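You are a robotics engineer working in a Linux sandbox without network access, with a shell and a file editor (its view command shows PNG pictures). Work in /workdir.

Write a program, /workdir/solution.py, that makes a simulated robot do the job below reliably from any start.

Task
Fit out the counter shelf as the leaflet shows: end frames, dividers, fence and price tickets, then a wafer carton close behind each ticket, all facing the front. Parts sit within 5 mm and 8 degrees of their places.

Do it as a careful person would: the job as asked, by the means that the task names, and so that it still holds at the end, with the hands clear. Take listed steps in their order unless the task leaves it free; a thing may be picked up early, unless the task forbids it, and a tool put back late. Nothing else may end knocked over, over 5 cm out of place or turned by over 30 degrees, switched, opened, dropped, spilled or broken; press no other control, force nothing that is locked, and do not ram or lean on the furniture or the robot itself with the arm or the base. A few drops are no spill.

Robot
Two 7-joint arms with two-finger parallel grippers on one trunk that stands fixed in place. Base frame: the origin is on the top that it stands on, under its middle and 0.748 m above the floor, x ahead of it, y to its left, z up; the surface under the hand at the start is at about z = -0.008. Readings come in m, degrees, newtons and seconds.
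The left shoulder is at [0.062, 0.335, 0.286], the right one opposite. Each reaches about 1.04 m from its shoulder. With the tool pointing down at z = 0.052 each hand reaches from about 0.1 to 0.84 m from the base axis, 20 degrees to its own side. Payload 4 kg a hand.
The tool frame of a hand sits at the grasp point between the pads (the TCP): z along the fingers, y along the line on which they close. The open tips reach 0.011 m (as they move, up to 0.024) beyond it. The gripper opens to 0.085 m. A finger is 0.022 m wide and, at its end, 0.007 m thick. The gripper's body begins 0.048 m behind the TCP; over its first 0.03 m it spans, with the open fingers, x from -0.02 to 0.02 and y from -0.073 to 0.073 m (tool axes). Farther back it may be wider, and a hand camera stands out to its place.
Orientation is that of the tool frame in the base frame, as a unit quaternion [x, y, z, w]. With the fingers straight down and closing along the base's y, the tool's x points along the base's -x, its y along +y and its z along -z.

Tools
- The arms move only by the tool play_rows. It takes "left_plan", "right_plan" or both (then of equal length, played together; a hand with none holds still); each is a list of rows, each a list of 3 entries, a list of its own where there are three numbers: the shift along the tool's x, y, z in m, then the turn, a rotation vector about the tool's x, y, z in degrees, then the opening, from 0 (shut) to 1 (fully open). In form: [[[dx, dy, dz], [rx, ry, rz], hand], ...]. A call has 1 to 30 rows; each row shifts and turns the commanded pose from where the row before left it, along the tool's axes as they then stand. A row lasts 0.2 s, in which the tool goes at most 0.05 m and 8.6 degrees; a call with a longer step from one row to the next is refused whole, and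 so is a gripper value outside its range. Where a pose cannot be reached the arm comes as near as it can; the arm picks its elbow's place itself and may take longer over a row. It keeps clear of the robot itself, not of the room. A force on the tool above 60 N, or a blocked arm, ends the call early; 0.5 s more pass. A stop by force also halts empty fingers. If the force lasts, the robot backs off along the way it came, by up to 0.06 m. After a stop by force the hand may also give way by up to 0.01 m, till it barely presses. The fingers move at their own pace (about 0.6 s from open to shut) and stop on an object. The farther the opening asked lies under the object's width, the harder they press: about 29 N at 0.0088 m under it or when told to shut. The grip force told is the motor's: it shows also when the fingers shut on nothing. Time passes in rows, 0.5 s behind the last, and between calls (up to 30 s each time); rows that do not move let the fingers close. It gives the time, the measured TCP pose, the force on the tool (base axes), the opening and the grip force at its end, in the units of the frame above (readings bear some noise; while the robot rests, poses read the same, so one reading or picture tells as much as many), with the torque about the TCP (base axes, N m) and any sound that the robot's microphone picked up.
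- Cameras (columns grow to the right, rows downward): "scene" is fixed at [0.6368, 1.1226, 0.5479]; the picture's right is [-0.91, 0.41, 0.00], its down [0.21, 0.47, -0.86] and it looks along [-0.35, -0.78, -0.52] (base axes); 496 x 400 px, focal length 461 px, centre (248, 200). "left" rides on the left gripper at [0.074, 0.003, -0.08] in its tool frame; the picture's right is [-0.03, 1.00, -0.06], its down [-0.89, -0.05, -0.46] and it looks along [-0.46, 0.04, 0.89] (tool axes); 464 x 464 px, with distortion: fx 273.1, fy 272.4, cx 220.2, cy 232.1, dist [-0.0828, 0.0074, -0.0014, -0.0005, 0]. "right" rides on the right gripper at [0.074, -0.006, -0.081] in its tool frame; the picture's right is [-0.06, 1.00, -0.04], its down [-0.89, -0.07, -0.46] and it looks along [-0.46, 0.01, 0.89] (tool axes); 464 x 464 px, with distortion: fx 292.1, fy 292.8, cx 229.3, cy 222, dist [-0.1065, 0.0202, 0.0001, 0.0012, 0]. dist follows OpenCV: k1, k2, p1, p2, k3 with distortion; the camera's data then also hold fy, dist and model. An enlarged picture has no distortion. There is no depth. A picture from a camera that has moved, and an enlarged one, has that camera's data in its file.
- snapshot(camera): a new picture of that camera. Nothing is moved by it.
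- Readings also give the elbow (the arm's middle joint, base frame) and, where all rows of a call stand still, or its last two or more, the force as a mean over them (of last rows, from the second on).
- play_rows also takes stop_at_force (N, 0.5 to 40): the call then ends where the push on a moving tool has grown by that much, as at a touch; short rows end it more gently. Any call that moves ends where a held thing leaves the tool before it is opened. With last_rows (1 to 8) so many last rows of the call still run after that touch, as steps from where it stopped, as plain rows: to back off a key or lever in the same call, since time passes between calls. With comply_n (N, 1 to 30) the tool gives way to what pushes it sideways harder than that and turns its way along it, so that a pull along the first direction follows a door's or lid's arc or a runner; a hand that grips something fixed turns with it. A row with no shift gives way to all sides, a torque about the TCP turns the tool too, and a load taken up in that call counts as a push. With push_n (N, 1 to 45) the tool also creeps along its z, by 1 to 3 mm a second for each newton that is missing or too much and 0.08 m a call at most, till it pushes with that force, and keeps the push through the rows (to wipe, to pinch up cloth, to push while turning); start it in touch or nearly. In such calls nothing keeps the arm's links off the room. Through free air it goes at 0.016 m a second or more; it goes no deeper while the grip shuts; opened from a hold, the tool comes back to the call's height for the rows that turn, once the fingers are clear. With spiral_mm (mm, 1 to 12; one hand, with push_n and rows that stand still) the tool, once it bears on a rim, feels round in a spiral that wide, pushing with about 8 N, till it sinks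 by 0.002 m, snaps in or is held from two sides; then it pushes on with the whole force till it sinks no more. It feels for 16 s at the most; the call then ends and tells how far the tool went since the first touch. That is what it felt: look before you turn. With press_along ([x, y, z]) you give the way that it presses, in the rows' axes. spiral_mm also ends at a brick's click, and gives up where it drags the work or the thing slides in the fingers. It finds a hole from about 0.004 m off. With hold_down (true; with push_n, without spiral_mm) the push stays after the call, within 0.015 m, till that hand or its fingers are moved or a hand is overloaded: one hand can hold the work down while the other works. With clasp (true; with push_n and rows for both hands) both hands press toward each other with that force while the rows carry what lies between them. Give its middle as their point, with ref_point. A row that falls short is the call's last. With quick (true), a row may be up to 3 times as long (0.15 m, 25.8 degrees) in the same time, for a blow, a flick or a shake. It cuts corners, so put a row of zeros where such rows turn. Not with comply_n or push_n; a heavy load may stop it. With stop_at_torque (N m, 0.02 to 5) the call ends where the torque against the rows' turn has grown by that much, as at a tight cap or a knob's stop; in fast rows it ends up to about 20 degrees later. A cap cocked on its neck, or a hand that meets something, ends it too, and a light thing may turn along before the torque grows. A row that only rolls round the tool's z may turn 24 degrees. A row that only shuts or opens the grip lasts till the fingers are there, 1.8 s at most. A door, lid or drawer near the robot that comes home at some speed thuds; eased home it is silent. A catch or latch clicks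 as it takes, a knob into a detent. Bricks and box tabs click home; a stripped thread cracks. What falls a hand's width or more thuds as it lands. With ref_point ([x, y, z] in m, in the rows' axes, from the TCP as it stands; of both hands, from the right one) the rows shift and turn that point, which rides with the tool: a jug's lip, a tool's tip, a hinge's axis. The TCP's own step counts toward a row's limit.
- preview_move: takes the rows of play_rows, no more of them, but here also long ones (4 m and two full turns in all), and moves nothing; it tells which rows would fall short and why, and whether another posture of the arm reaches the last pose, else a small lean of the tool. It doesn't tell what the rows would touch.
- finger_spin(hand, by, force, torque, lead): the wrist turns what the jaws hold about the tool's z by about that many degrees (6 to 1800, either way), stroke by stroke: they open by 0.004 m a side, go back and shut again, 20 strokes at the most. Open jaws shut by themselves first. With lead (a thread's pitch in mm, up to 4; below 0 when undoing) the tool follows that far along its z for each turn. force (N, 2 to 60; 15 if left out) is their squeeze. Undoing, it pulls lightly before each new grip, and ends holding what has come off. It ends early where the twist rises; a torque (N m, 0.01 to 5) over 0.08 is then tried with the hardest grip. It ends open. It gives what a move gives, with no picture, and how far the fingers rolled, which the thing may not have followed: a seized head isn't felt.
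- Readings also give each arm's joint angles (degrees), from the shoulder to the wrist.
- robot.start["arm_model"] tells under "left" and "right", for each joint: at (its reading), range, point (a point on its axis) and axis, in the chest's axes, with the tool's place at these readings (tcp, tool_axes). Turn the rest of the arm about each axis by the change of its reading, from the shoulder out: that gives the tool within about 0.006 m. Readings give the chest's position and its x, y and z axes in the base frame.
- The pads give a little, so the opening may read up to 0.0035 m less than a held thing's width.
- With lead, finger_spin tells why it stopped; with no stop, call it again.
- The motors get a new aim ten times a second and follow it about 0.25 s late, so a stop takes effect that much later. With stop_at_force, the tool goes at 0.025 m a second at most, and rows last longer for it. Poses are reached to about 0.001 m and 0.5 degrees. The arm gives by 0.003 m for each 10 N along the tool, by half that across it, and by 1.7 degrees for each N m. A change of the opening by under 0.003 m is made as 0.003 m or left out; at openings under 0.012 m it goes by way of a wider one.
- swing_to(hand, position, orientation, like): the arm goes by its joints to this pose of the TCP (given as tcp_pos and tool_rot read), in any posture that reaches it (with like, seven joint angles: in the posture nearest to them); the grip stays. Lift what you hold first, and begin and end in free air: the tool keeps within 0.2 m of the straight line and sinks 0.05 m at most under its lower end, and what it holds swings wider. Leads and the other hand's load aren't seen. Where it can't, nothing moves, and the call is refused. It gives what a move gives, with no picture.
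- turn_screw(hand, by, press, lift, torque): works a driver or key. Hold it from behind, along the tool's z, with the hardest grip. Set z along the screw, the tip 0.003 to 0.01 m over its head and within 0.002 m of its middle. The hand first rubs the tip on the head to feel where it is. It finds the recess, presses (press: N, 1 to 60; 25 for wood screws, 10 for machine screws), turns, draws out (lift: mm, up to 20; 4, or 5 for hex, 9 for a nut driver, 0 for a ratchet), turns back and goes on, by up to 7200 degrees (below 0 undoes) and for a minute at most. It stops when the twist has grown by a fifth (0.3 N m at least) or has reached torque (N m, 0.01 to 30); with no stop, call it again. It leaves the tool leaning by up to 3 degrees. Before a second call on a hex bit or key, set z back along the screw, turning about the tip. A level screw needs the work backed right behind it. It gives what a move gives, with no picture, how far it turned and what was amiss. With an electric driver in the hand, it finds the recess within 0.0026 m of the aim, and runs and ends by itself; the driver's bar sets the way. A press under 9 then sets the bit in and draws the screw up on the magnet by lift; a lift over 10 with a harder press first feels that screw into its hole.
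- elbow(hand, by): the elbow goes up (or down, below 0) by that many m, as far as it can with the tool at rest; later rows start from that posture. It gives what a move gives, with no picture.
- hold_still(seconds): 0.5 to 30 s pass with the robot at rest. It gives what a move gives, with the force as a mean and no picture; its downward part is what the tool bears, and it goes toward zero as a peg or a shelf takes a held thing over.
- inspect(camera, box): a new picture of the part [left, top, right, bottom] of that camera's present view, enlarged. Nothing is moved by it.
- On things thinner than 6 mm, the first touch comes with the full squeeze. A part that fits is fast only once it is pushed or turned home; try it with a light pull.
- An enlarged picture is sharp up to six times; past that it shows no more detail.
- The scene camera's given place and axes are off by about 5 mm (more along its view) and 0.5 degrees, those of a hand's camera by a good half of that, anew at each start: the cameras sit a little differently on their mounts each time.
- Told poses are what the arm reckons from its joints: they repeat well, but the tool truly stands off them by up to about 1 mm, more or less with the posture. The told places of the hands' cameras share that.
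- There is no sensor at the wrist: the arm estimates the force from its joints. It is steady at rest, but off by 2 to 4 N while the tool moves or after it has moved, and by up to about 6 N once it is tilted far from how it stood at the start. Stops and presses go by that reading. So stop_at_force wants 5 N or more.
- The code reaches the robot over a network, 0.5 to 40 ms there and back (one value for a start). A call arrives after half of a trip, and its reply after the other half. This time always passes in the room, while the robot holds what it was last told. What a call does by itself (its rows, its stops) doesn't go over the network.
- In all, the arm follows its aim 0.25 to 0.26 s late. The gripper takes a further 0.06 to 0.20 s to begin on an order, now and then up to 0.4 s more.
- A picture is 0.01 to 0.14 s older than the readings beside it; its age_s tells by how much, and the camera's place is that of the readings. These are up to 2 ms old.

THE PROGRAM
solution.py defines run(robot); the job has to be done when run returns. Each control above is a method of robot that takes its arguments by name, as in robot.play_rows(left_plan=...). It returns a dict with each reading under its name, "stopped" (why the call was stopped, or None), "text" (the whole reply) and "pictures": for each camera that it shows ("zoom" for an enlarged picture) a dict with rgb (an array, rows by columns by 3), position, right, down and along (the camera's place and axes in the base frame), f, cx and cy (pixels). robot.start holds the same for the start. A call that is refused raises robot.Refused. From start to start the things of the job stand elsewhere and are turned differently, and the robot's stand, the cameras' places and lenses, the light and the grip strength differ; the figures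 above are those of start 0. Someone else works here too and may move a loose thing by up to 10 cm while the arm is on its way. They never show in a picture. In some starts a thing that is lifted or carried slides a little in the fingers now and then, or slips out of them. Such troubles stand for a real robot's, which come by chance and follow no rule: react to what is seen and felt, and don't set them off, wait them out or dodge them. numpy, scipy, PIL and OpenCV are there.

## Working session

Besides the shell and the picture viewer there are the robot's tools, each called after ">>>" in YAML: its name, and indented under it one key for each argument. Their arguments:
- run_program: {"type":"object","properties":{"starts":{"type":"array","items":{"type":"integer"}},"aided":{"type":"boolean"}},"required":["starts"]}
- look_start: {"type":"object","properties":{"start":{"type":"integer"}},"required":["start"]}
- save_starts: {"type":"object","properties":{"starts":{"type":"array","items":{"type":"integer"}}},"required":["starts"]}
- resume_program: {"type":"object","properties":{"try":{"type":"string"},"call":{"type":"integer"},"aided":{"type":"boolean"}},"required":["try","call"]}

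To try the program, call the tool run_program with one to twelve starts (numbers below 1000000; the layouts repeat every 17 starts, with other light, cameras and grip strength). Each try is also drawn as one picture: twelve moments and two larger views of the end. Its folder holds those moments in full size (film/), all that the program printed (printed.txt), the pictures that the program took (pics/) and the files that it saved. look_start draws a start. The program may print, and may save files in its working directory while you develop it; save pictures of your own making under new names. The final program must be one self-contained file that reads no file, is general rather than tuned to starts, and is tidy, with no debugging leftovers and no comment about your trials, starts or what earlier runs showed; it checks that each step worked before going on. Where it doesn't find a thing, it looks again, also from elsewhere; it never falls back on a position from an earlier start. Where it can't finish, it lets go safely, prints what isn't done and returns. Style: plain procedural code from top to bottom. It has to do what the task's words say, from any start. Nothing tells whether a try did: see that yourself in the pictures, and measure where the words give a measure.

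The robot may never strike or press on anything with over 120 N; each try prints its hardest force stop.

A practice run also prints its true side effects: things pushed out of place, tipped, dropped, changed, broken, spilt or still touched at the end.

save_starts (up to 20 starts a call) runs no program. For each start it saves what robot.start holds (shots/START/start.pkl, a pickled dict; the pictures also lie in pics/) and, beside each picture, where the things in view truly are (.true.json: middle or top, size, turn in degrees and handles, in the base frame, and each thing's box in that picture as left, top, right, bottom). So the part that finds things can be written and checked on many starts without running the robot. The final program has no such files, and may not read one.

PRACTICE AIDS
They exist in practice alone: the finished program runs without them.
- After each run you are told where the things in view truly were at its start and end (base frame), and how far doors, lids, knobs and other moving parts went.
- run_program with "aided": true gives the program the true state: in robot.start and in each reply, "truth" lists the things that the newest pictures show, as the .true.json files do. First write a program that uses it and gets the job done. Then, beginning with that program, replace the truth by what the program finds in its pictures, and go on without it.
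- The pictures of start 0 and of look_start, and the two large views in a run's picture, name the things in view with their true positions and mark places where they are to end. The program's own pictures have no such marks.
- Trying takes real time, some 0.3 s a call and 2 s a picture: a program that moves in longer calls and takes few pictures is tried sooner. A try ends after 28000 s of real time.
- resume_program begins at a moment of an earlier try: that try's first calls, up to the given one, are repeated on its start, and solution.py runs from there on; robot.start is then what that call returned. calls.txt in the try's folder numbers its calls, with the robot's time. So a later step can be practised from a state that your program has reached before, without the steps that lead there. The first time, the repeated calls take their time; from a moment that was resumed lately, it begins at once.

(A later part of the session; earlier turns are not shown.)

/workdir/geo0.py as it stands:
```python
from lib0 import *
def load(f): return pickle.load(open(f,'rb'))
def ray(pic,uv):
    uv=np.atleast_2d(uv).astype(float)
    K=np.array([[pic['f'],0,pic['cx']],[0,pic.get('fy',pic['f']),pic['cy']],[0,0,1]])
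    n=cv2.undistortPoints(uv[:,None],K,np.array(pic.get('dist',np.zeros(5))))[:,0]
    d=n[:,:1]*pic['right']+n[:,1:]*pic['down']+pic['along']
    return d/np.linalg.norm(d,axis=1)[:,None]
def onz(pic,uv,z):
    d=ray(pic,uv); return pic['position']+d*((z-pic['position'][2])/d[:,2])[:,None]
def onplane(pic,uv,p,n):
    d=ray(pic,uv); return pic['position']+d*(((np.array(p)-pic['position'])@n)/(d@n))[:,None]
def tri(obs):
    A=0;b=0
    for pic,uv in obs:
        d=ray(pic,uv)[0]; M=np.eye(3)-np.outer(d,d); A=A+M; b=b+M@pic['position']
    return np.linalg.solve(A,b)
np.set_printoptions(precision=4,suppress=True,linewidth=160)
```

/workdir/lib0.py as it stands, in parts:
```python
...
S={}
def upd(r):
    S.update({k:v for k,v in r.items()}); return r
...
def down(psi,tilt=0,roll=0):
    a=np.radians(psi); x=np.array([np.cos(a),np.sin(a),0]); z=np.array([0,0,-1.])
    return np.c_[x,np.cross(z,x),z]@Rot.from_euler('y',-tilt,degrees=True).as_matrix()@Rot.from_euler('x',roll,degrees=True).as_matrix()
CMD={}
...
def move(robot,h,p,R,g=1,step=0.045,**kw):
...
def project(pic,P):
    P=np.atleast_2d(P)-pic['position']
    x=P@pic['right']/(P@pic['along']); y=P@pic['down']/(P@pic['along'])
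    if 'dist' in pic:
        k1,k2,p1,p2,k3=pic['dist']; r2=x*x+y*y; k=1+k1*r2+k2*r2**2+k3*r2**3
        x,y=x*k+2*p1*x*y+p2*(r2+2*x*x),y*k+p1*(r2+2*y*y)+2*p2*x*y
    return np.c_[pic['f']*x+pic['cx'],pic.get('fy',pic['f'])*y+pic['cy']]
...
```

View /workdir/tmp/a.png

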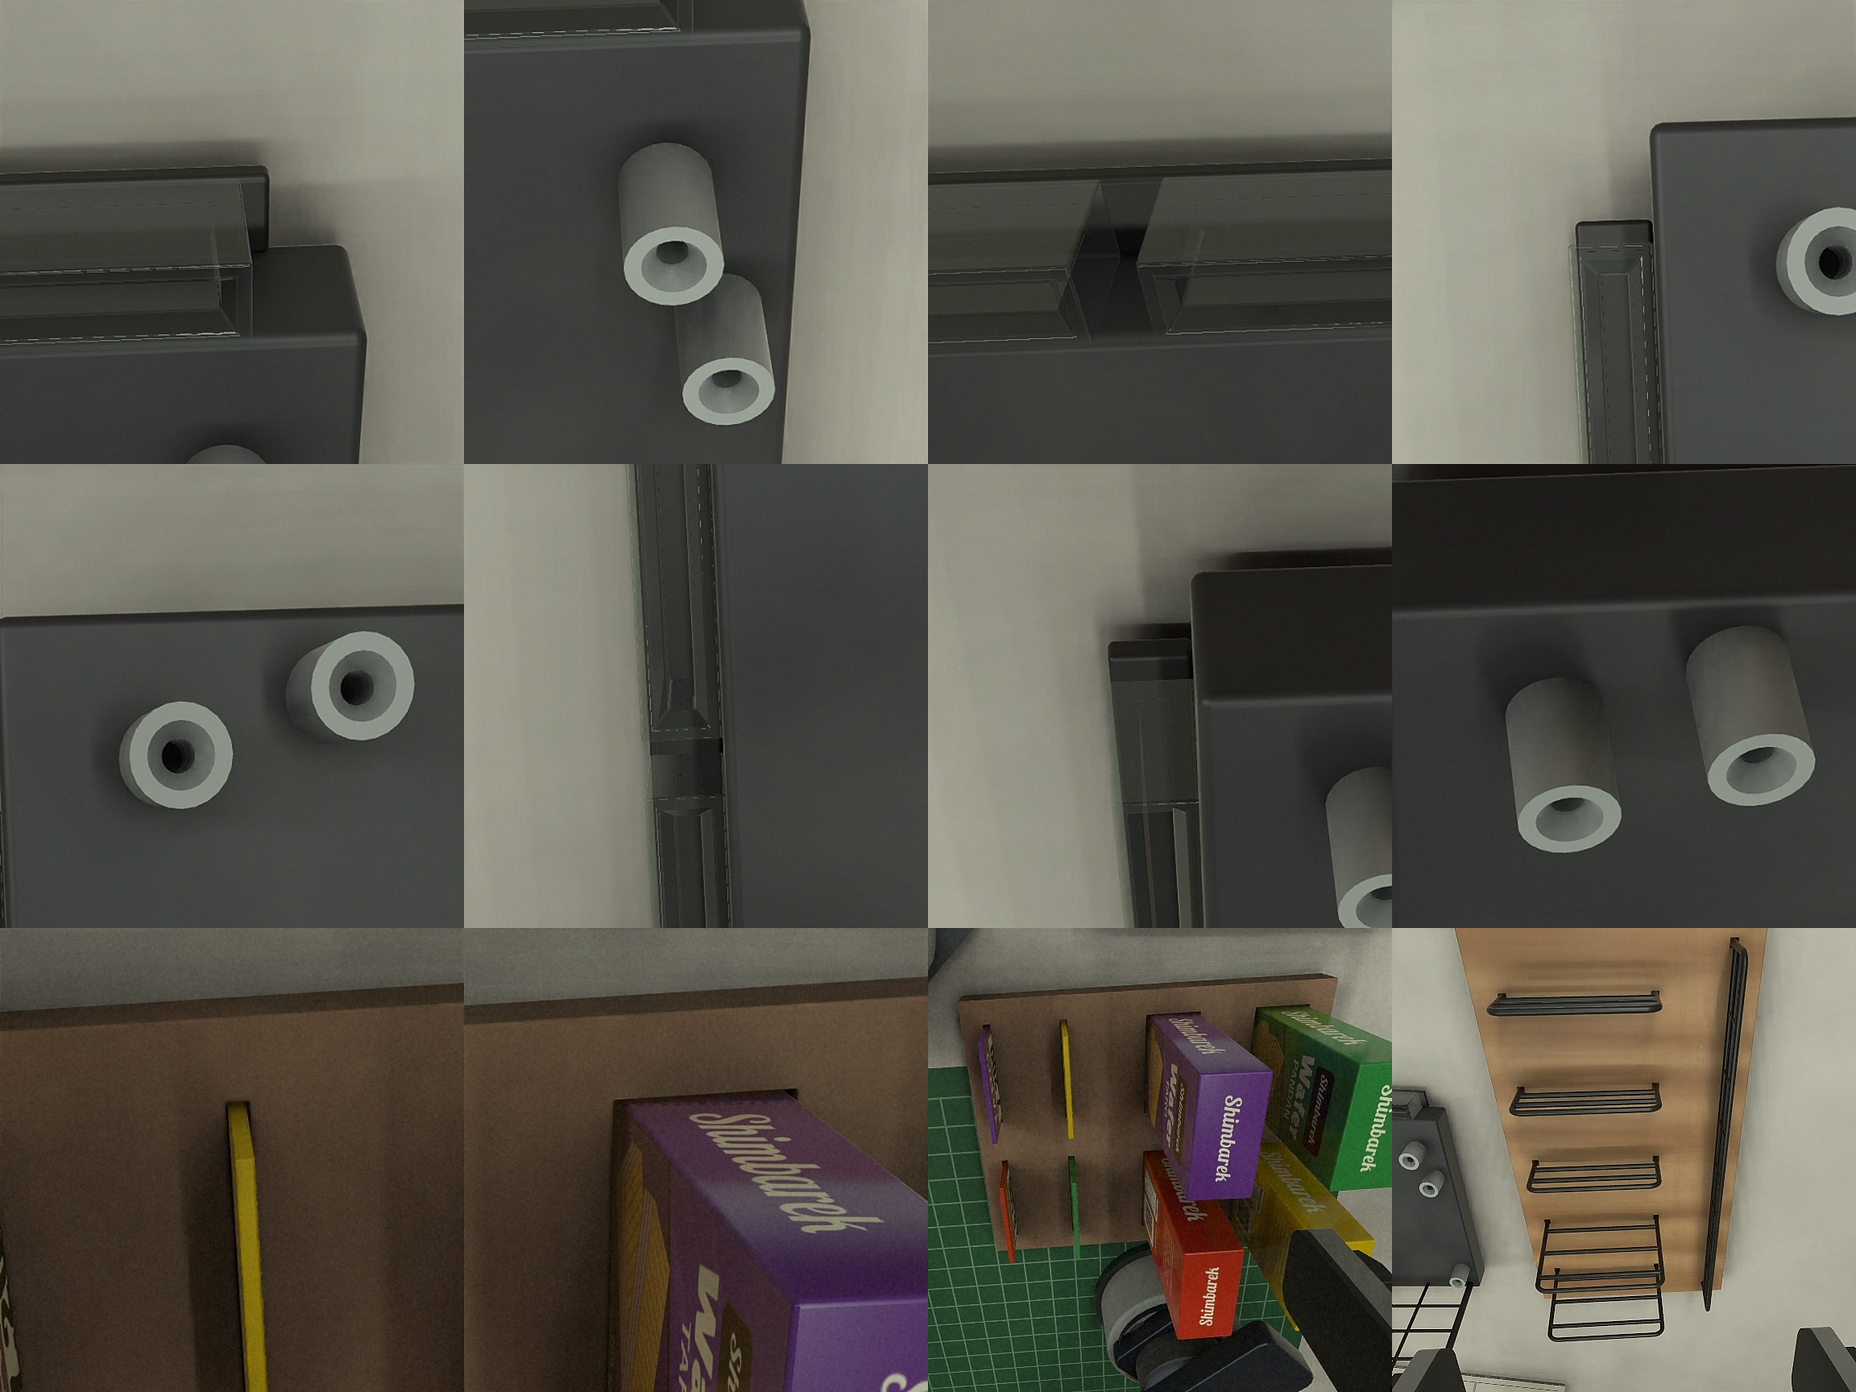

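View /workdir/tmp/b.png

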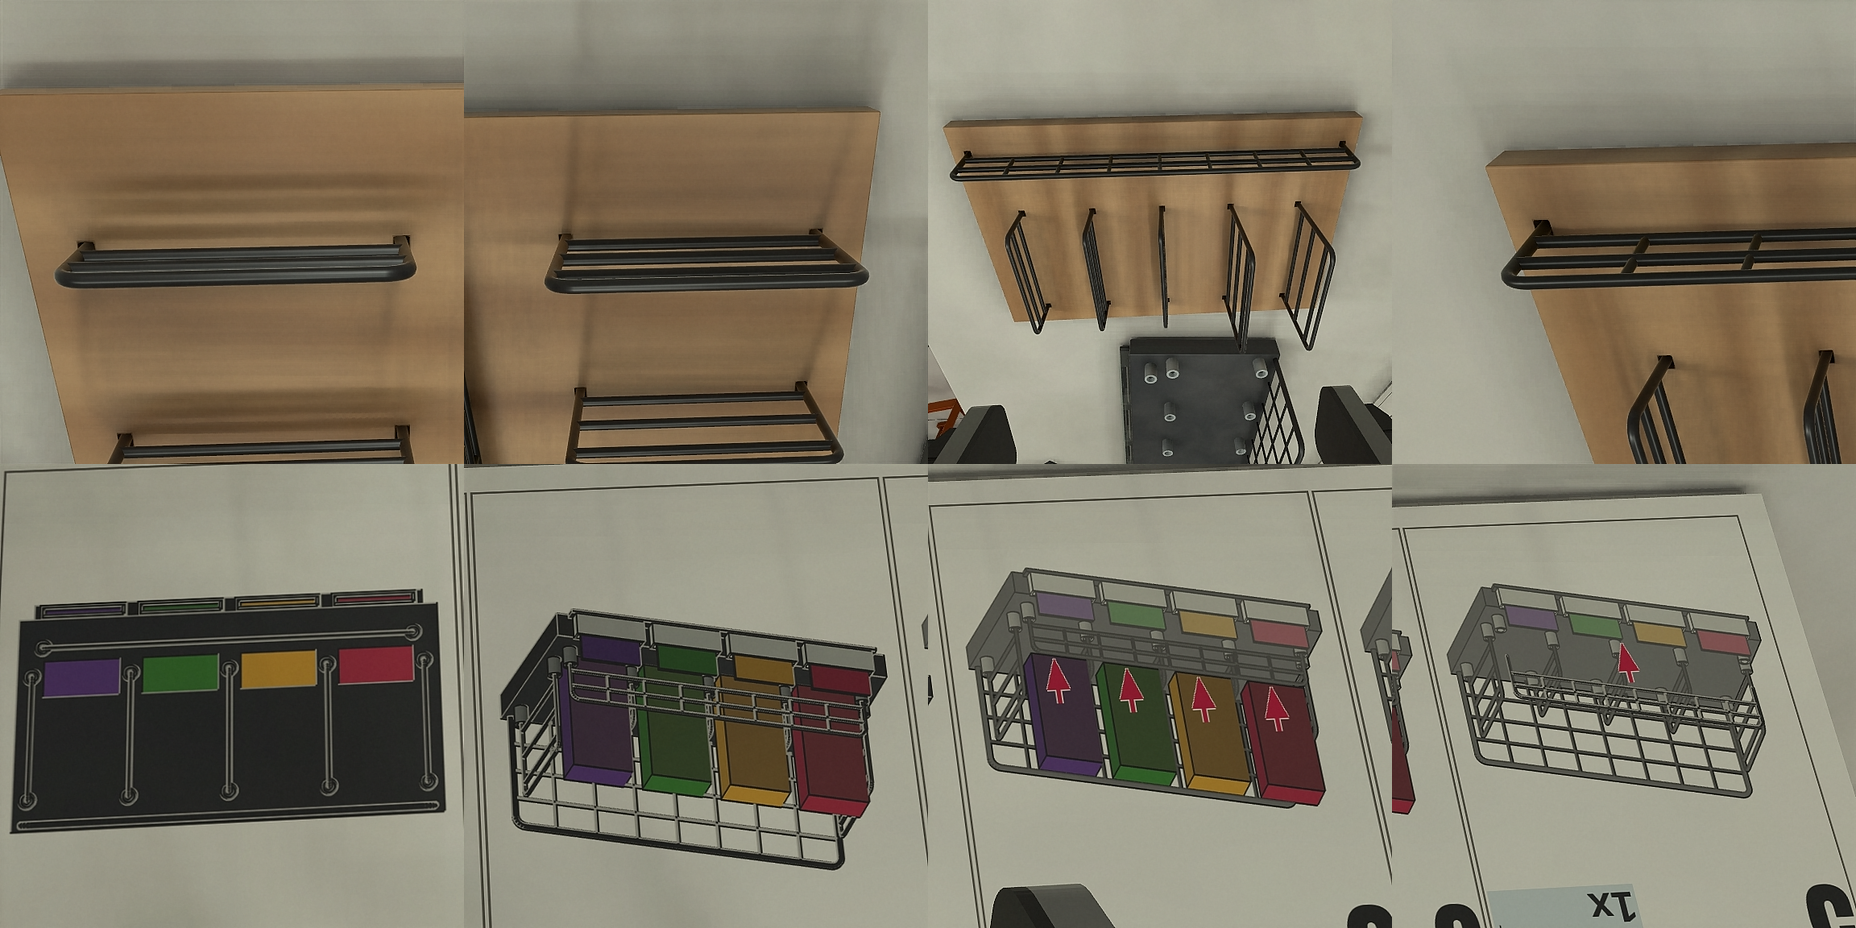

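```bash
cd /workdir; cat > tmp/ba.py <<'E'
import sys,glob; sys.path.insert(0,'/workdir')
from geo0 import *
from scipy.optimize import least_squares
from scipy.ndimage import map_coordinates, gaussian_filter
def corr(pic,d):
    R=np.c_[pic['right'],pic['down'],pic['along']]; q=dict(pic); R2=R@Rot.from_rotvec(d[3:]).as_matrix()
    q['position']=pic['position']+R@d[:3]; q['right'],q['down'],q['along']=R2.T; return q
def ld(f):
    p=load(f); p['cx']-=0.5; p['cy']-=0.5; p['g']=p['rgb'].astype(np.float32).mean(2); p['name']=f.split('/')[-1][:-4]; return p
def ring(pic,P,search=0.008,ro=0.00675,ri=0.0045):
    st=0.0002; n=int((search+0.009)/st); g=np.arange(-n,n+1)*st
    X,Y=np.meshgrid(g,g); uv=project(pic,np.c_[X.ravel()+P[0],Y.ravel()+P[1],np.full(X.size,P[2])]).reshape(*X.shape,2).astype(np.float32)
    im=cv2.remap(pic['g'],uv[...,0],uv[...,1],cv2.INTER_CUBIC,borderMode=cv2.BORDER_REPLICATE)
    m=int(0.0085/st); t=np.arange(-m,m+1)*st; r=np.hypot(*np.meshgrid(t,t))
    T=(np.clip((r-ri)/st+.5,0,1)*np.clip((ro-r)/st+.5,0,1)).astype(np.float32); M=((r<ro+0.0012)&(r>ri-0.0015)).astype(np.float32)
    s=cv2.matchTemplate(im,T,cv2.TM_CCOEFF_NORMED,mask=M); s=np.nan_to_num(s,nan=0,posinf=0,neginf=0); j,i=np.unravel_index(s.argmax(),s.shape)
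    c=np.array([P[0]+g[i+m],P[1]+g[j+m],P[2]])
    a=np.linspace(0,2*np.pi,48,endpoint=False); D=np.c_[np.cos(a),np.sin(a),0*a]
    uv=project(pic,c+0.008*D)
    if s.max()<0.65 or uv.min()<0 or uv.max()>463: return None
    rows=[];b=[]
    for k,(r0,sg) in enumerate([(ro,-1),(ri,1)]):
        rr=r0+np.arange(-20,21)*0.00005
        uv=project(pic,(c+rr[None,:,None]*D[:,None]).reshape(-1,3)); v=map_coordinates(pic['g'],uv.T[::-1],order=3,mode='nearest').reshape(48,-1)
        e=rr[(sg*gaussian_filter(v,(0,4),order=(0,1),mode='nearest')).argmax(1)]
        rows.append(np.c_[D[:,:2],np.full(48,k==0),np.full(48,k==1)]); b.append(e)
    x=np.linalg.lstsq(np.vstack(rows),np.concatenate(b),rcond=None)[0]
    return project(pic,c+[x[0],x[1],0])[0],s.max(),x[2:]
if __name__=='__main__':
  s=0.965
  M=np.array([[x,y,0.047] for y in(-0.03,0.07) for x in(-.16,-.08,0,.08,.16)]+[[-.148,-0.053,.047],[.148,-.053,.047]])*s
  a=np.radians(-134); Rz=Rot.from_euler('z',a).as_matrix(); P0=M@Rz.T+[0.319,0.304,-0.008]
  pics=[ld(f) for f in sorted(glob.glob('runs/005_start0/[sp]?*.pkl'))]
  obs=[]
  for k,p in enumerate(pics):
    for j in range(12):
        uv=project(p,P0[j])[0]
        if uv.min()<-20 or uv.max()>483: continue
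        r=ring(p,P0[j])
        if r is not None: obs.append((k,j,r[0],r[2]))
    print(p['name'],[o[1] for o in obs if o[0]==k],np.mean([o[3] for o in obs if o[0]==k] or [0],0)*1000)
  def res(x):
    P=x[6:].reshape(12,3); c=[corr(p,x[:6]) for p in pics]
    return np.concatenate([(project(c[k],P[j])[0]-uv)*np.linalg.norm(P[j]-c[k]['position'])/c[k]['f']*1000 for k,j,uv,_ in obs])
  r=least_squares(res,np.r_[np.zeros(6),P0.ravel()],loss='soft_l1',f_scale=0.3,x_scale=1e-3)
  print('cam',r.x[:3]*1000,np.degrees(r.x[3:6])); e=r.fun.reshape(-1,2); ks=np.array([o[0] for o in obs])
  for k,p in enumerate(pics):
    if (ks==k).any(): print(p['name'],e[ks==k].mean(0).round(2),e[ks==k].std(0).round(2))
  P=r.x[6:].reshape(12,3); d=(P[4]-P[0]+P[9]-P[5]); a=np.arctan2(d[1],d[0]); print(np.degrees(a),P[2]); print((P-P[2])@Rot.from_euler('z',a).as_matrix()*1000)
  pickle.dump((r.x[:6],P,a),open('tmp/ba.pk','wb'))
E
python3 tmp/ba.py
```

```text
p0 [0, 1, 2, 10] [6.6339 4.3174]
p0_z0 [] 0.0
p0_z1 [0, 10] [6.6828 4.3391]
p0_z2 [] 0.0
p1 [0, 1, 2, 3, 5, 6, 10] [6.5818 4.2429]
p1_z0 [] 0.0
p1_z1 [0, 10] [6.5448 4.2719]
p1_z2 [] 0.0
p2 [0, 1, 10] [6.7524 4.3181]
p2_z0 [] 0.0
p2_z1 [0, 10] [6.7057 4.3729]
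s0 [0, 1, 2, 3, 4, 5, 6, 7, 8, 10, 11] [6.5665 4.1267]
s0_z0 [0, 1, 5, 6, 10] [6.605  4.2492]
s0_z1 [3, 4, 8, 9, 11] [6.5883 4.2677]
s1 [0, 1, 2, 3, 4, 5, 6, 7, 8, 10, 11] [6.6293 4.2108]
s1_z0 [0, 1, 5, 6, 10] [6.5742 4.2856]
s1_z1 [2, 3, 4, 7, 8, 11] [6.5922 4.2764]
s2 [0, 1, 2, 3, 4, 6, 7, 8, 10, 11] [6.5574 4.2072]
s2_z0 [0, 1, 6, 10] [6.5951 4.274 ]
s2_z1 [3, 4, 8, 11] [6.5906 4.2776]
s3 [0, 1, 2, 3, 4, 10, 11] [6.6549 4.2402]
s3_z0 [0, 1, 5, 6, 7, 10] [6.6642 4.291 ]
s3_z1 [2, 3, 4, 8, 11] [6.656  4.3027]
cam [ 0.2516 -1.0476 -3.9444] [ 0.055  -0.1127  0.1517]
p0 [0.07 0.01] [0.1  0.04]
p0_z1 [-0.1 -0.1] [0.   0.03]
p1 [ 0.15 -0.02] [0.1  0.04]
p1_z1 [ 0.18 -0.06] [0.02 0.  ]
p2 [-0.43 -0.03] [0.05 0.07]
p2_z1 [-0.4  -0.01] [0.06 0.02]
s0 [0.1  0.03] [0.06 0.06]
s0_z0 [-0.05 -0.03] [0.05 0.03]
s0_z1 [-0.01 -0.07] [0.02 0.04]
s1 [-0.02 -0.03] [0.03 0.07]
s1_z0 [-0.04  0.02] [0.02 0.03]
s1_z1 [-0.03 -0.02] [0.04 0.06]
s2 [0.06 0.06] [0.07 0.09]
s2_z0 [0.01 0.08] [0.01 0.06]
s2_z1 [0.09 0.01] [0.05 0.01]
s3 [-0.06  0.04] [0.13 0.05]
s3_z0 [-0.03 -0.07] [0.02 0.09]
s3_z1 [-0.08  0.03] [0.03 0.07]
-134.72825163815736 [0.2956 0.3257 0.0403]
[[-150.593    -0.0415   -0.0064]
 [ -75.3015   -0.022     0.0617]
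 [   0.        0.        0.    ]
 [  75.2871    0.0379   -0.0138]
 [ 150.5714    0.0695    0.086 ]
 [-150.6527   96.4653   -0.2138]
 [ -75.3883   96.4899   -0.1024]
 [  -0.0882   96.6165    0.0187]
 [  75.2428   96.6401   -0.0019]
 [ 151.4903   96.3543   -2.1108]
 [-142.8499  -23.1691   -0.0772]
 [ 142.9193  -23.0892    0.005 ]]
```

```bash
cd /workdir; cat > tmp/m2.py <<'E'
import sys; sys.path.insert(0,'/workdir/tmp')
from ba import *
d,P,a=load('tmp/ba.pk'); Rz=Rot.from_euler('z',a).as_matrix(); s=0.9653; O=P[2]-[0,0,0.05*s]
L=lambda n:corr(ld(f'runs/005_start0/{n}.pkl'),d)
loc=lambda p:((p-O)@Rz/s*1000).round(1)
A,B,C=L('p0_z0'),L('p1_z0'),L('p2_z0')
for n,o in dict(pf=[(250,265),(177,246),(196,338)],pb=[(252,337),(260,245),(272,339)],base=[(366,333),(258,124),(268,236)],ledge=[(269,178),(184,221),(182,195)]).items():
    print(n,loc(tri(zip((A,B,C),o))))
def rect(pic,z,x0,x1,y0,y1,k=20):
    X,Y=np.meshgrid(np.arange(x0,x1,1/k),np.arange(y0,y1,1/k)); Q=O+s*1e-3*np.c_[X.ravel(),Y.ravel(),X.ravel()*0+z]@Rz.T
    uv=project(pic,Q).reshape(*X.shape,2).astype(np.float32); im=cv2.remap(pic['rgb'],uv[...,0],uv[...,1],cv2.INTER_CUBIC); im=np.clip(im*2.2,0,255).astype(np.uint8)
    for x in range(x0,x1):
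        cv2.line(im,((x-x0)*k,0),((x-x0)*k,12 if x%5==0 else 5),(0,255,255)); 
        if x%5==0: cv2.putText(im,str(x),((x-x0)*k-15,25),0,0.4,(0,0,255))
    for y in range(y0,y1):
        cv2.line(im,(0,(y-y0)*k),(12 if y%5==0 else 5,(y-y0)*k),(0,255,255)); 
        if y%5==0: cv2.putText(im,str(y),(14,(y-y0)*k+4),0,0.4,(0,0,255))
    return im
ims=[np.hstack([rect(p,30,-160,-135,-62,-42) for p in(A,B,C)]),np.hstack([rect(L(p),30,-90,-65,-62,-42) for p in('p0_z2','p1_z2','s1_z0')])]
# leaflet top view
l=L('l0_z0'); src=np.array([[32,679],[27,800],[429,780],[425,660],[43,648],[414,631],[229,670],[229,791],[130,675],[129,795],[327,665],[329,785]],float)-[0,464]
dst=np.array([[156,0],[156,100],[-156,100],[-156,0],[148,-24],[-148,-24],[0,0],[0,100],[78,0],[78,100],[-78,0],[-78,100]],float)
H,_=cv2.findHomography(src,dst); T=np.array([[4,0,750],[0,4,260],[0,0,1]])@H; im=cv2.warpPerspective(l['rgb'],T,(1500,400),flags=cv2.INTER_CUBIC)
hsv=cv2.cvtColor(im,cv2.COLOR_RGB2HSV); ch=im.max(2).astype(int)-im.min(2)
for x in(-117,-39,39,117):
    c=im[262,750+4*x].astype(float); m=(np.linalg.norm(im-c,axis=2)<28).astype(np.uint8); n,lab,st,cen=cv2.connectedComponentsWithStats(m); k=lab[262,750+4*x]; print((cen[k]-[750,260])/4,st[k][2:4]/4)
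cv2.imwrite('tmp/a.png',np.vstack(ims+[im[:,:,::-1]]))
E
python3 tmp/m2.py
```

```text
pf [-151.4  -59.1   32. ]
pb [-151.4  -48.3   32.4]
base [-167.6  -47.8   30.5]
ledge [-155.8  -59.6    8.9]
[-116.5722    1.8457] [57.75 28.  ]
[-39.0259   1.6773] [58.   28.25]
[38.9698  1.1929] [59.  28.5]
[116.8142   1.0429] [59. 29.]
```

View /workdir/tmp/a.png

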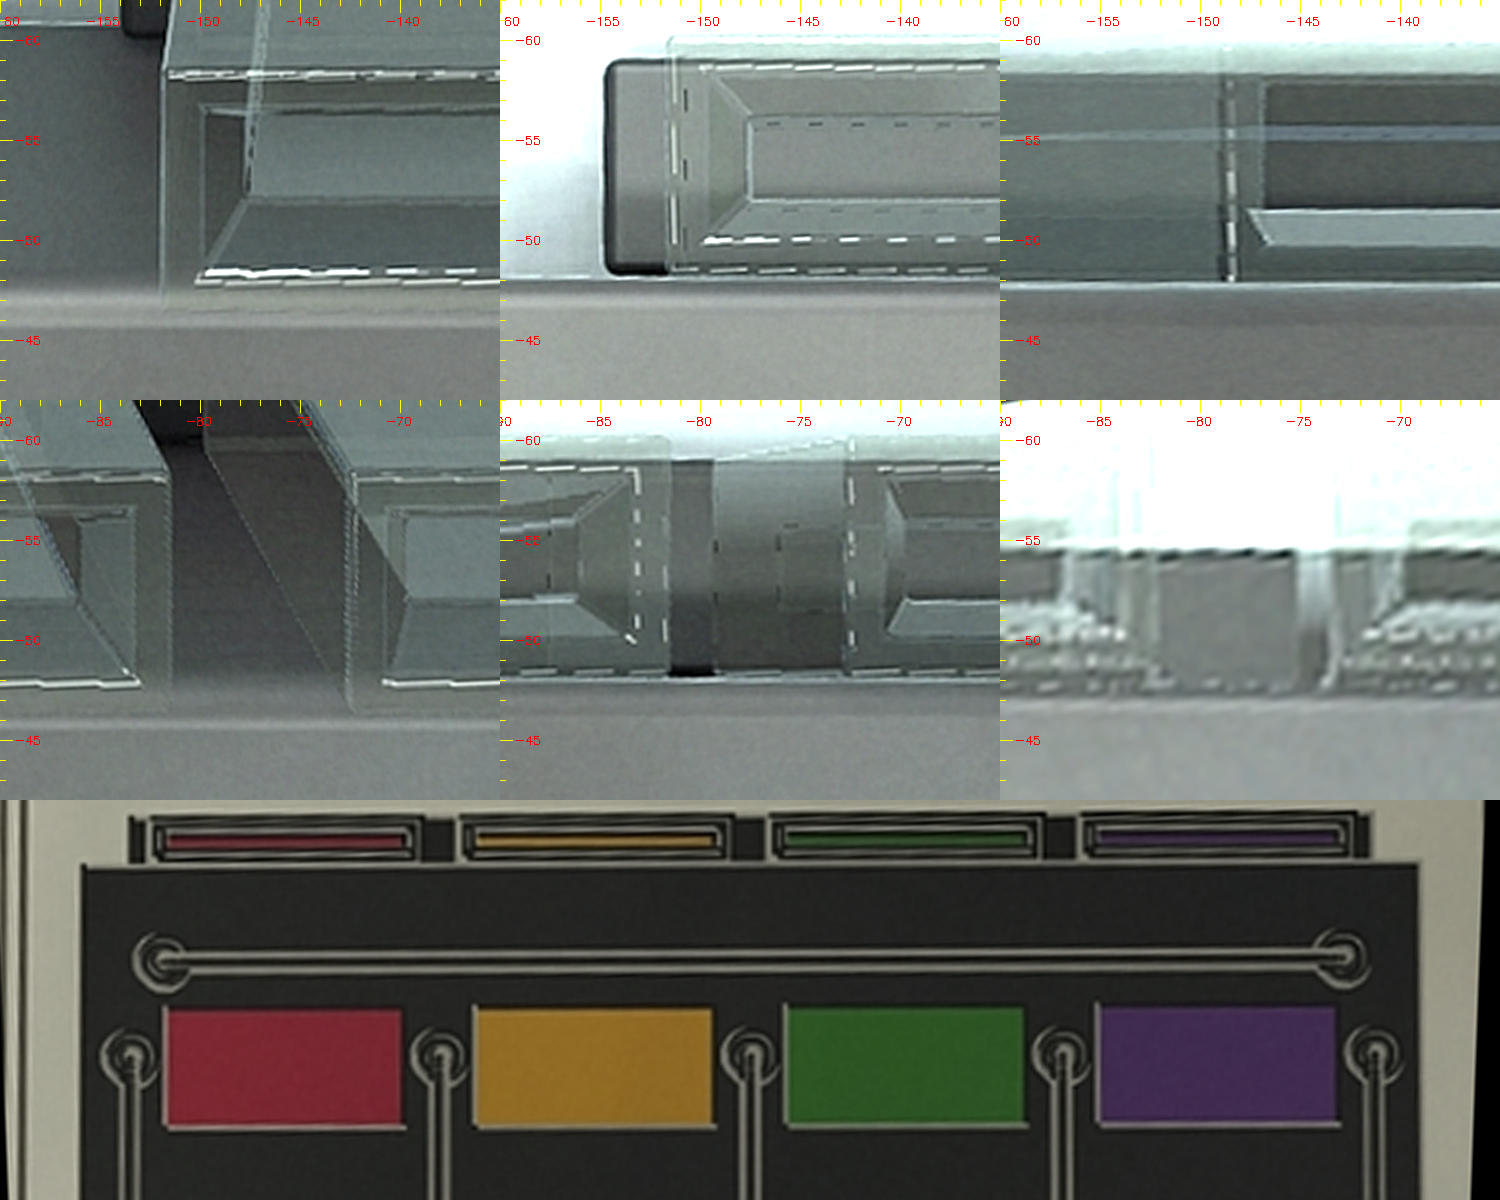

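```bash
cd /workdir; cat lib0.py > solution.py; cat >> solution.py <<'E'
def run(robot):
    upd(robot.start)
    def prev(h,poses,g=0.15):
        p0,R0=CMD[h]; rows=[]
        for p,R in poses:
            p=np.array(p,float); rows.append([(R0.T@(p-p0)).tolist(),np.degrees(Rot.from_matrix(R0.T@R).as_rotvec()).tolist(),g]); p0,R0=p,R
        return robot.preview_move(**{h+'_plan':rows})
    move(robot,'left',[0.45,0.55,0.3],down(100),0.15)
    move(robot,'right',[0.2,0.15,0.25],down(48),0.15)
    print(S['left_joint angles'])
    B=np.array([0.06,0.33,0.06]); v=np.array([0.743,-0.669,0])
    r=prev('right',[(B+0.2*v,down(48))]); print(r)
    r=prev('right',[(B+0.2*v,down(48)),(B+0.06*v,down(48))]); print(r)
    def scan(name,h,fn,vals):
        r=prev(h,[fn(x) for x in vals]); print(name,'from',vals[0],'step',round(vals[1]-vals[0],4),r['text'][:330].replace('\n',' | '))
    scan('side to left base','right',lambda d:(B+d*v,down(48)),np.arange(0.16,0.07,-0.004))
    scan('camera to left base','right',lambda d:(B+d*v,down(138)),np.arange(0.2,0.11,-0.004))
    scan('box to left base','right',lambda d:(B+d*v,down(-42)),np.arange(0.16,0.07,-0.004))
    scan('box to pole','right',lambda d:([0,d,0.06],down(90)),np.arange(0.16,0.05,-0.004))
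    scan('reach','right',lambda d:([0.06+d*0.26,-0.33+d*0.966,0.07],down(48)),np.arange(0.68,0.77,0.004))
    scan('left near','left',lambda d:([0.06+d,0.33,0.07],down(48)),np.arange(0.28,0.17,-0.004))
    move(robot,'left',[0.06,0.75,0.3],down(100),0.15)
    move(robot,'left',[-0.25,0.62,0.3],down(140),0.15)
    scan('side to left base','right',lambda d:(B+d*v,down(48)),np.arange(0.16,0.07,-0.004))
    for d in np.arange(0.16,0.09,-0.01):
        r=move(robot,'right',B+d*v+[0,0,0.1],down(48),0.15)
    print(r['text'][:300],r['text'][-300:])
E
cat > tmp/lay.py <<'E'
import json,numpy as np
def things(i):
    seen={}
    for c in ['scene','left','right']:
        for t in json.load(open(f'/workdir/shots/{i}/pics/000_{c}.true.json'))['things']: seen[(t['name'],tuple(t['centre']))]=t
    return list(seen.values())
def layout(i):
    T=things(i); sh=[t for t in T if t['name']=='counter shelf'][0]; s=sh['size'][0]/0.336; z=sh['foot_top_z'][0]
    a=np.radians(sh['yaw']); O=np.array(sh['centre'][:2])-0.032*s*np.array([-np.sin(a),np.cos(a)])
    C=[t for t in T if 'carton' in t['name']]; b=np.radians(np.mean([t['yaw']%180 for t in T if 'carton' in t['name'] or 'ticket' in t['name']])-180)
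    c=np.mean([t['centre'][:2] for t in C],0)
    return s,z,O,a,c,b,T
if __name__=='__main__':
  for i in range(17):
    s,z,O,a,c,b,T=layout(i); R=lambda a:np.array([[np.cos(a),-np.sin(a)],[np.sin(a),np.cos(a)]])
    pk=[O+s*R(a)@[x,-0.054] for x in(-.117,-.039,.039,.117)]; tk=[c+s*R(b)@[x,y] for y in(-.0975,-.1425) for x in(-.045,.045)]
    L=np.array([.06,.33]);Rr=np.array([.06,-.33]); n=lambda P,B:[int(1000*np.linalg.norm(p-B)) for p in P]
    print(i,round(s,3),'pk L',n(pk,L),'R',n(pk,Rr),'tk L',n(tk,L),'base rel outer tk',(R(b).T@(L-tk[2])*1000).round(),'flip',[t['name'][0] for t in T if 'ticket' in t['name'] and t['yaw']>0])
    if i in(8,10): print([(t['name'][:9],(R(b).T@(np.array(t['centre'][:2])-c)/s*1000).round().tolist()) for t in T if 'carton' in t['name'] or 'ticket' in t['name'] or 'insert' in t['name']])
E
python3 tmp/lay.py
```

```text
0 0.964 pk L [299, 232, 173, 130] R [821, 753, 686, 622] tk L [138, 203, 107, 184] base rel outer tk [-85. -67.] flip ['y', 'g', 'p']
1 1.065 pk L [338, 263, 195, 143] R [865, 788, 712, 638] tk L [146, 206, 105, 180] base rel outer tk [-63. -84.] flip ['r', 'y', 'g', 'p']
2 0.946 pk L [386, 317, 252, 192] R [891, 824, 757, 692] tk L [141, 184, 101, 156] base rel outer tk [-41. -92.] flip ['y', 'g']
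3 1.006 pk L [313, 246, 189, 152] R [860, 784, 708, 634] tk L [147, 194, 105, 165] base rel outer tk [-44. -95.] flip ['r', 'y']
4 0.988 pk L [439, 362, 285, 208] R [929, 869, 812, 758] tk L [132, 141, 89, 102] base rel outer tk [ 30. -84.] flip ['r', 'y', 'g', 'p']
5 1.065 pk L [370, 293, 221, 161] R [898, 821, 744, 669] tk L [127, 172, 80, 141] base rel outer tk [-23. -77.] flip ['r']
6 1.033 pk L [374, 296, 221, 151] R [906, 834, 763, 695] tk L [128, 162, 82, 129] base rel outer tk [ -7. -82.] flip ['r', 'y', 'g', 'p']
7 0.991 pk L [350, 288, 235, 199] R [819, 746, 674, 604] tk L [138, 196, 100, 172] base rel outer tk [-64. -78.] flip ['r', 'y', 'g', 'p']
8 0.985 pk L [372, 299, 229, 163] R [889, 821, 754, 689] tk L [142, 160, 97, 123] base rel outer tk [ 13. -97.] flip []
[('raspberry', [45.0, -32.0]), ('honey waf', [44.0, 33.0]), ('pandan wa', [-44.0, -33.0]), ('taro wafe', [-45.0, 32.0]), ('delivery ', [0.0, -47.0])]
9 0.979 pk L [387, 312, 239, 168] R [902, 836, 772, 711] tk L [129, 159, 85, 126] base rel outer tk [ -5. -85.] flip ['r', 'g', 'p']
10 0.982 pk L [341, 277, 220, 179] R [835, 763, 693, 623] tk L [126, 166, 83, 135] base rel outer tk [-21. -81.] flip []
[('raspberry', [45.0, 32.0]), ('yellow pr', [-46.0, -97.0]), ('honey waf', [-45.0, 33.0]), ('pandan wa', [45.0, -33.0]), ('taro wafe', [-45.0, -32.0]), ('delivery ', [-1.0, -47.0])]
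11 0.935 pk L [284, 221, 167, 132] R [840, 770, 701, 632] tk L [154, 216, 124, 196] base rel outer tk [-95. -80.] flip ['y']
12 0.946 pk L [374, 305, 238, 176] R [855, 791, 730, 671] tk L [136, 168, 93, 136] base rel outer tk [-15. -93.] flip ['r', 'g']
13 0.929 pk L [402, 334, 268, 206] R [893, 828, 765, 703] tk L [134, 150, 93, 115] base rel outer tk [ 15. -92.] flip ['y', 'g']
14 0.94 pk L [384, 318, 255, 200] R [881, 813, 746, 681] tk L [144, 156, 103, 119] base rel outer tk [  21. -101.] flip ['r', 'g']
15 1.015 pk L [314, 239, 168, 110] R [863, 791, 722, 654] tk L [143, 206, 107, 183] base rel outer tk [-75. -76.] flip ['r', 'y']
16 1.021 pk L [302, 225, 152, 90] R [853, 783, 716, 652] tk L [153, 218, 118, 195] base rel outer tk [-86. -81.] flip ['r']
```

>>> run_program:
  starts: [0]

```text
start 0: the program ran to its end; ended at 19 s after 21 calls; force stops 0; side effects: none; picture: runs/006_start0/film.png
truly, at the start (base frame, m): counter shelf middle [0.319, 0.304, 0.066], turned -134.0 degrees; wire fence middle [0.542, 0.602, 0.024], turned -40.0 degrees; tall end frame middle [0.57, 0.453, 0.045], turned -130.0 degrees; tall end frame middle [0.526, 0.49, 0.045], turned -130.0 degrees; low wire divider middle [0.48, 0.53, 0.026], turned -130.0 degrees; low wire divider middle [0.435, 0.568, 0.026], turned -130.0 degrees; low wire divider middle [0.391, 0.605, 0.026], turned -130.0 degrees; raspberry wafer carton middle [0.073, 0.087, 0.056], turned 48.0 degrees; yellow price ticket middle [0.085, 0.194, 0.02], turned 48.0 degrees; honey wafer carton middle [0.119, 0.045, 0.056], turned 48.0 degrees; green price ticket middle [0.027, 0.129, 0.02], turned 48.0 degrees; pandan wafer carton middle [0.178, 0.109, 0.056], turned -132.0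 degrees; purple price ticket middle [0.053, 0.223, 0.02], turned 48.0 degrees; taro wafer carton middle [0.131, 0.151, 0.056], turned -133.0 degrees; counter shelf leaflet middle [0.561, 0.068, 0.125], turned -147.0 degrees; drilled block middle [0.496, 0.548, 0.001], turned -130.0 degrees
truly, at the end (base frame, m): counter shelf middle [0.319, 0.304, 0.066], turned -134.0 degrees; wire fence middle [0.542, 0.602, 0.024], turned -40.0 degrees; tall end frame middle [0.57, 0.453, 0.045], turned -130.0 degrees; tall end frame middle [0.526, 0.49, 0.045], turned -130.0 degrees; low wire divider middle [0.48, 0.53, 0.026], turned -130.0 degrees; low wire divider middle [0.435, 0.568, 0.026], turned -130.0 degrees; low wire divider middle [0.391, 0.605, 0.026], turned -130.0 degrees; red price ticket middle [-0.005, 0.159, 0.02], turned 48.0 degrees; raspberry wafer carton middle [0.073, 0.087, 0.056], turned 48.0 degrees; yellow price ticket middle [0.085, 0.194, 0.02], turned 48.0 degrees; honey wafer carton middle [0.119, 0.045, 0.056], turned 48.0 degrees; green price ticket middle [0.027, 0.129, 0.02], turned 48.0 degrees; pandan wafer carton middle [0.178, 0.109, 0.056], turned -132.0 degrees; purple price ticket middle [0.053, 0.223, 0.02], turned 48.0 degrees; taro wafer carton middle [0.131, 0.151, 0.056], turned -133.0 degrees; delivery insert middle [0.091, 0.129, 0.002], turned -132.0 degrees
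22, 23, 24, 25, 26, 27, 28 (row 19: joint 4 at its end (1 is at the shoulder); short by 0.006 m and 0.0 degrees; no clear posture reaches the last pose from here; it does with the tool turned by [10.0, 11.0, 0.0] degrees about the base axes)
left [0.06 0.75 0.3 ] err [ 1.  -0.3  0.5] [-0.01  0.16  0.1 ] None [-54.5, 19.6, 49.5, 90.2, -15.1, 77.2, 5.8] [-0.2, -1.0, -0.5] []
left [-0.25  0.62  0.3 ] err [ 1.6 -0.8  1.5] [-0.4  -0.1  -0.12] None [-94.7, 23.7, 62.7, 89.6, -21.6, 80.0, 19.2] [1.6, 0.3, 0.8] []
side to left base from 0.16 step -0.004 right hand would fall short: row 12, 13, 14, 15, 16, 17, 18, 19, 20, 21, 22, 23 (row 12: the arm would meet the robot's body; short by 0.004 m and 0.0 degrees; no clear posture reaches the last pose from here)
right [0.1789 0.223  0.16  ] err [-0.4  0.   0.3] [-0.22 -0.35 -0.05] None [89.7, 42.8, 22.7, 73.1, -16.4, 67.6, -18.1] [-0.9, -1.7, 0.0] []
right [0.1714 0.2296 0.16  ] err [-0.  -0.1  0.9] [-0.1  -0.05 -0.05] None [90.3, 43.3, 22.6, 71.9, -16.4, 68.1, -19.1] [-1.3, -1.2, -1.0] []
right [0.164  0.2363 0.16  ] err [-0.6 -0.1  1.3] [-0.16 -0.2  -0.01] None [90.9, 43.9, 22.4, 70.5, -16.5, 68.8, -20.2] [-0.2, -0.2, -1.3] []
right [0.1566 0.243  0.16  ] err [-0.5 -0.5  1. ] [-0.16 -0.2  -0.05] None [91.5, 44.6, 22.3, 69.2, -16.5, 69.4, -21.1] [-1.5, -0.6, -1.0] []
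right [0.1492 0.2497 0.16  ] err [ 0.6 -0.7  0.7] [-0.16 -0.2  -0.01] None [92.0, 45.3, 22.2, 67.8, -16.6, 70.1, -22.1] [-0.6, 0.1, -1.3] []
right [0.1417 0.2564 0.16  ] err [ 8.3 -7.4  0.6] [-0.16 -0.2  -0.05] None [91.9, 45.3, 22.2, 67.8, -16.6, 70.1, -22.0] [-0.7, 0.1, -0.9] []
right [0.1343 0.2631 0.16  ] err [ 15.7 -14.1   0.8] [-0.16 -0.2  -0.05] None [91.9, 45.3, 22.2, 67.8, -16.6, 70.1, -22.0] [-0.8, 0.1, -0.9] []
right [0.1269 0.2698 0.16  ] err [ 23.1 -20.8   0.7] [-0.16 -0.2  -0.05] None [91.9, 45.3, 22.2, 67.8, -16.6, 70.1, -22.0] [-0.9, 0.2, -1.1] []
time: 18.7
left_tcp_pos: [-0.2483, 0.6199, 0.3011]
left_tool_rot: [0.342, 0.94, 0.002, 0.001]
left_contact_force: [-1.5, 0.2, 0.7]
left_wrist_torque: [-0.01, -0.17, 0.1]
left_grip_width: 0.0129
left_grip_force: 0.2
left_joint angles: [-94.6, 23.7, 62.7, 89.6, -21.5, 79.8, 19.2]
left_elbow: [0.0371,  ght hand out of reach, approached as far as the arm can: row 1 (row 1: the arm would meet the other arm; short by 0.01 m and 0.0 degrees)
right joints allow a turn about the tool's z of: [0.0, 0.0]
chest position: [0.0001, -0.0, 0.2857]
chest axes: [[1.0, 0.0, 0.0], [0.0, 1.0, 0.0], [0.0, 0.0, 1.0]]
```

```bash
cd /workdir; cut -c1-700 runs/006_start0/printed.txt | head -16
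```

```text
left [0.45 0.55 0.3 ] err [ 0.2  0.6 -0.3] [0.16 0.01 0.18] None [-4.5, 21.8, 37.0, 84.4, -13.1, 78.3, -57.6] [0.6, 0.2, -0.2] []
right [0.2  0.15 0.25] err [-0.2  0.   0.5] [-0.21 -0.09  0.1 ] None [88.6, 29.5, 24.5, 79.7, -12.2, 73.6, -15.6] [-0.1, -0.6, -0.8] []
[-4.4, 21.7, 37.1, 84.5, -13.0, 78.2, -57.8]
{'stopped': None, 'text': 'every row is in reach', 'every row is in reach': '', 'pictures': {}}
{'stopped': None, 'text': "right hand would fall short: row 2 (row 2: the arm would meet the robot's body; short by 0.06 m and 0.0 degrees; no clear posture reaches the last pose from here)", 'right hand would fall short': "row 2 (row 2: the arm would meet the robot's body; short by 0.06 m and 0.0 degrees; no clear posture reaches the last pose from here)", 'pictures': {}}
side to left base from 0.16 step -0.004 right hand would fall short: row 12, 13, 14, 15, 16, 17, 18, 19, 20, 21, 22, 23 (row 12: the arm would meet the robot's body; short by 0.004 m and 0.0 degrees; no clear posture reaches the last pose from here)
camera to left base from 0.2 step -0.004 right hand would fall short: row 14, 15, 16, 17, 18, 19, 20, 21, 22, 23 (row 14: the arm would meet the robot's body; short by 0.004 m and 0.0 degrees; no clear posture reaches the last pose from here; it does with the tool turned by [-2.0, 30.0, 0.0] degrees about the base axes)
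box to left base from 0.16 step -0.004 right hand would fall short: row 15, 16, 17, 18, 19, 20, 21, 22, 23 (row 15: the arm would meet the robot's body; short by 0.005 m and 0.0 degrees; no clear posture reaches the last pose from here)
box to pole from 0.16 step -0.004 right hand would fall short: row 24, 25, 26, 27, 28 (row 24: the arm would meet the robot's body; short by 0.006 m and 0.0 degrees; no clear posture reaches the last pose from here)
reach from 0.68 step 0.004 right hand would fall short: row 15, 16, 17, 18, 19, 20, 21, 22, 23 (row 15: joint 4 at its end (1 is at the shoulder); short by 0.006 m and 0.0 degrees; no clear posture reaches the last pose from here; it does with the tool turned by [30.0, 2.0, 0.0] degrees about the base axes)
left near from 0.28 step -0.004 left hand would fall short: row 19, 20, 21, 22, 23, 24, 25, 26, 27, 28 (row 19: joint 4 at its end (1 is at the shoulder); short by 0.006 m and 0.0 degrees; no clear posture reaches the last pose from here; it does with the tool turned by [10.0, 11.0, 0.0] degrees about the base axes)
left [0.06 0.75 0.3 ] err [ 1.  -0.3  0.5] [-0.01  0.16  0.1 ] None [-54.5, 19.6, 49.5, 90.2, -15.1, 77.2, 5.8] [-0.2, -1.0, -0.5] []
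left [-0.25  0.62  0.3 ] err [ 1.6 -0.8  1.5] [-0.4  -0.1  -0.12] None [-94.7, 23.7, 62.7, 89.6, -21.6, 80.0, 19.2] [1.6, 0.3, 0.8] []
side to left base from 0.16 step -0.004 right hand would fall short: row 12, 13, 14, 15, 16, 17, 18, 19, 20, 21, 22, 23 (row 12: the arm would meet the robot's body; short by 0.004 m and 0.0 degrees; no clear posture reaches the last pose from here)
right [0.1789 0.223  0.16  ] err [-0.4  0.   0.3] [-0.22 -0.35 -0.05] None [89.7, 42.8, 22.7, 73.1, -16.4, 67.6, -18.1] [-0.9, -1.7, 0.0] []
right [0.1714 0.2296 0.16  ] err [-0.  -0.1  0.9] [-0.1  -0.05 -0.05] None [90.3, 43.3, 22.6, 71.9, -16.4, 68.1, -19.1] [-1.3, -1.2, -1.0] []
```

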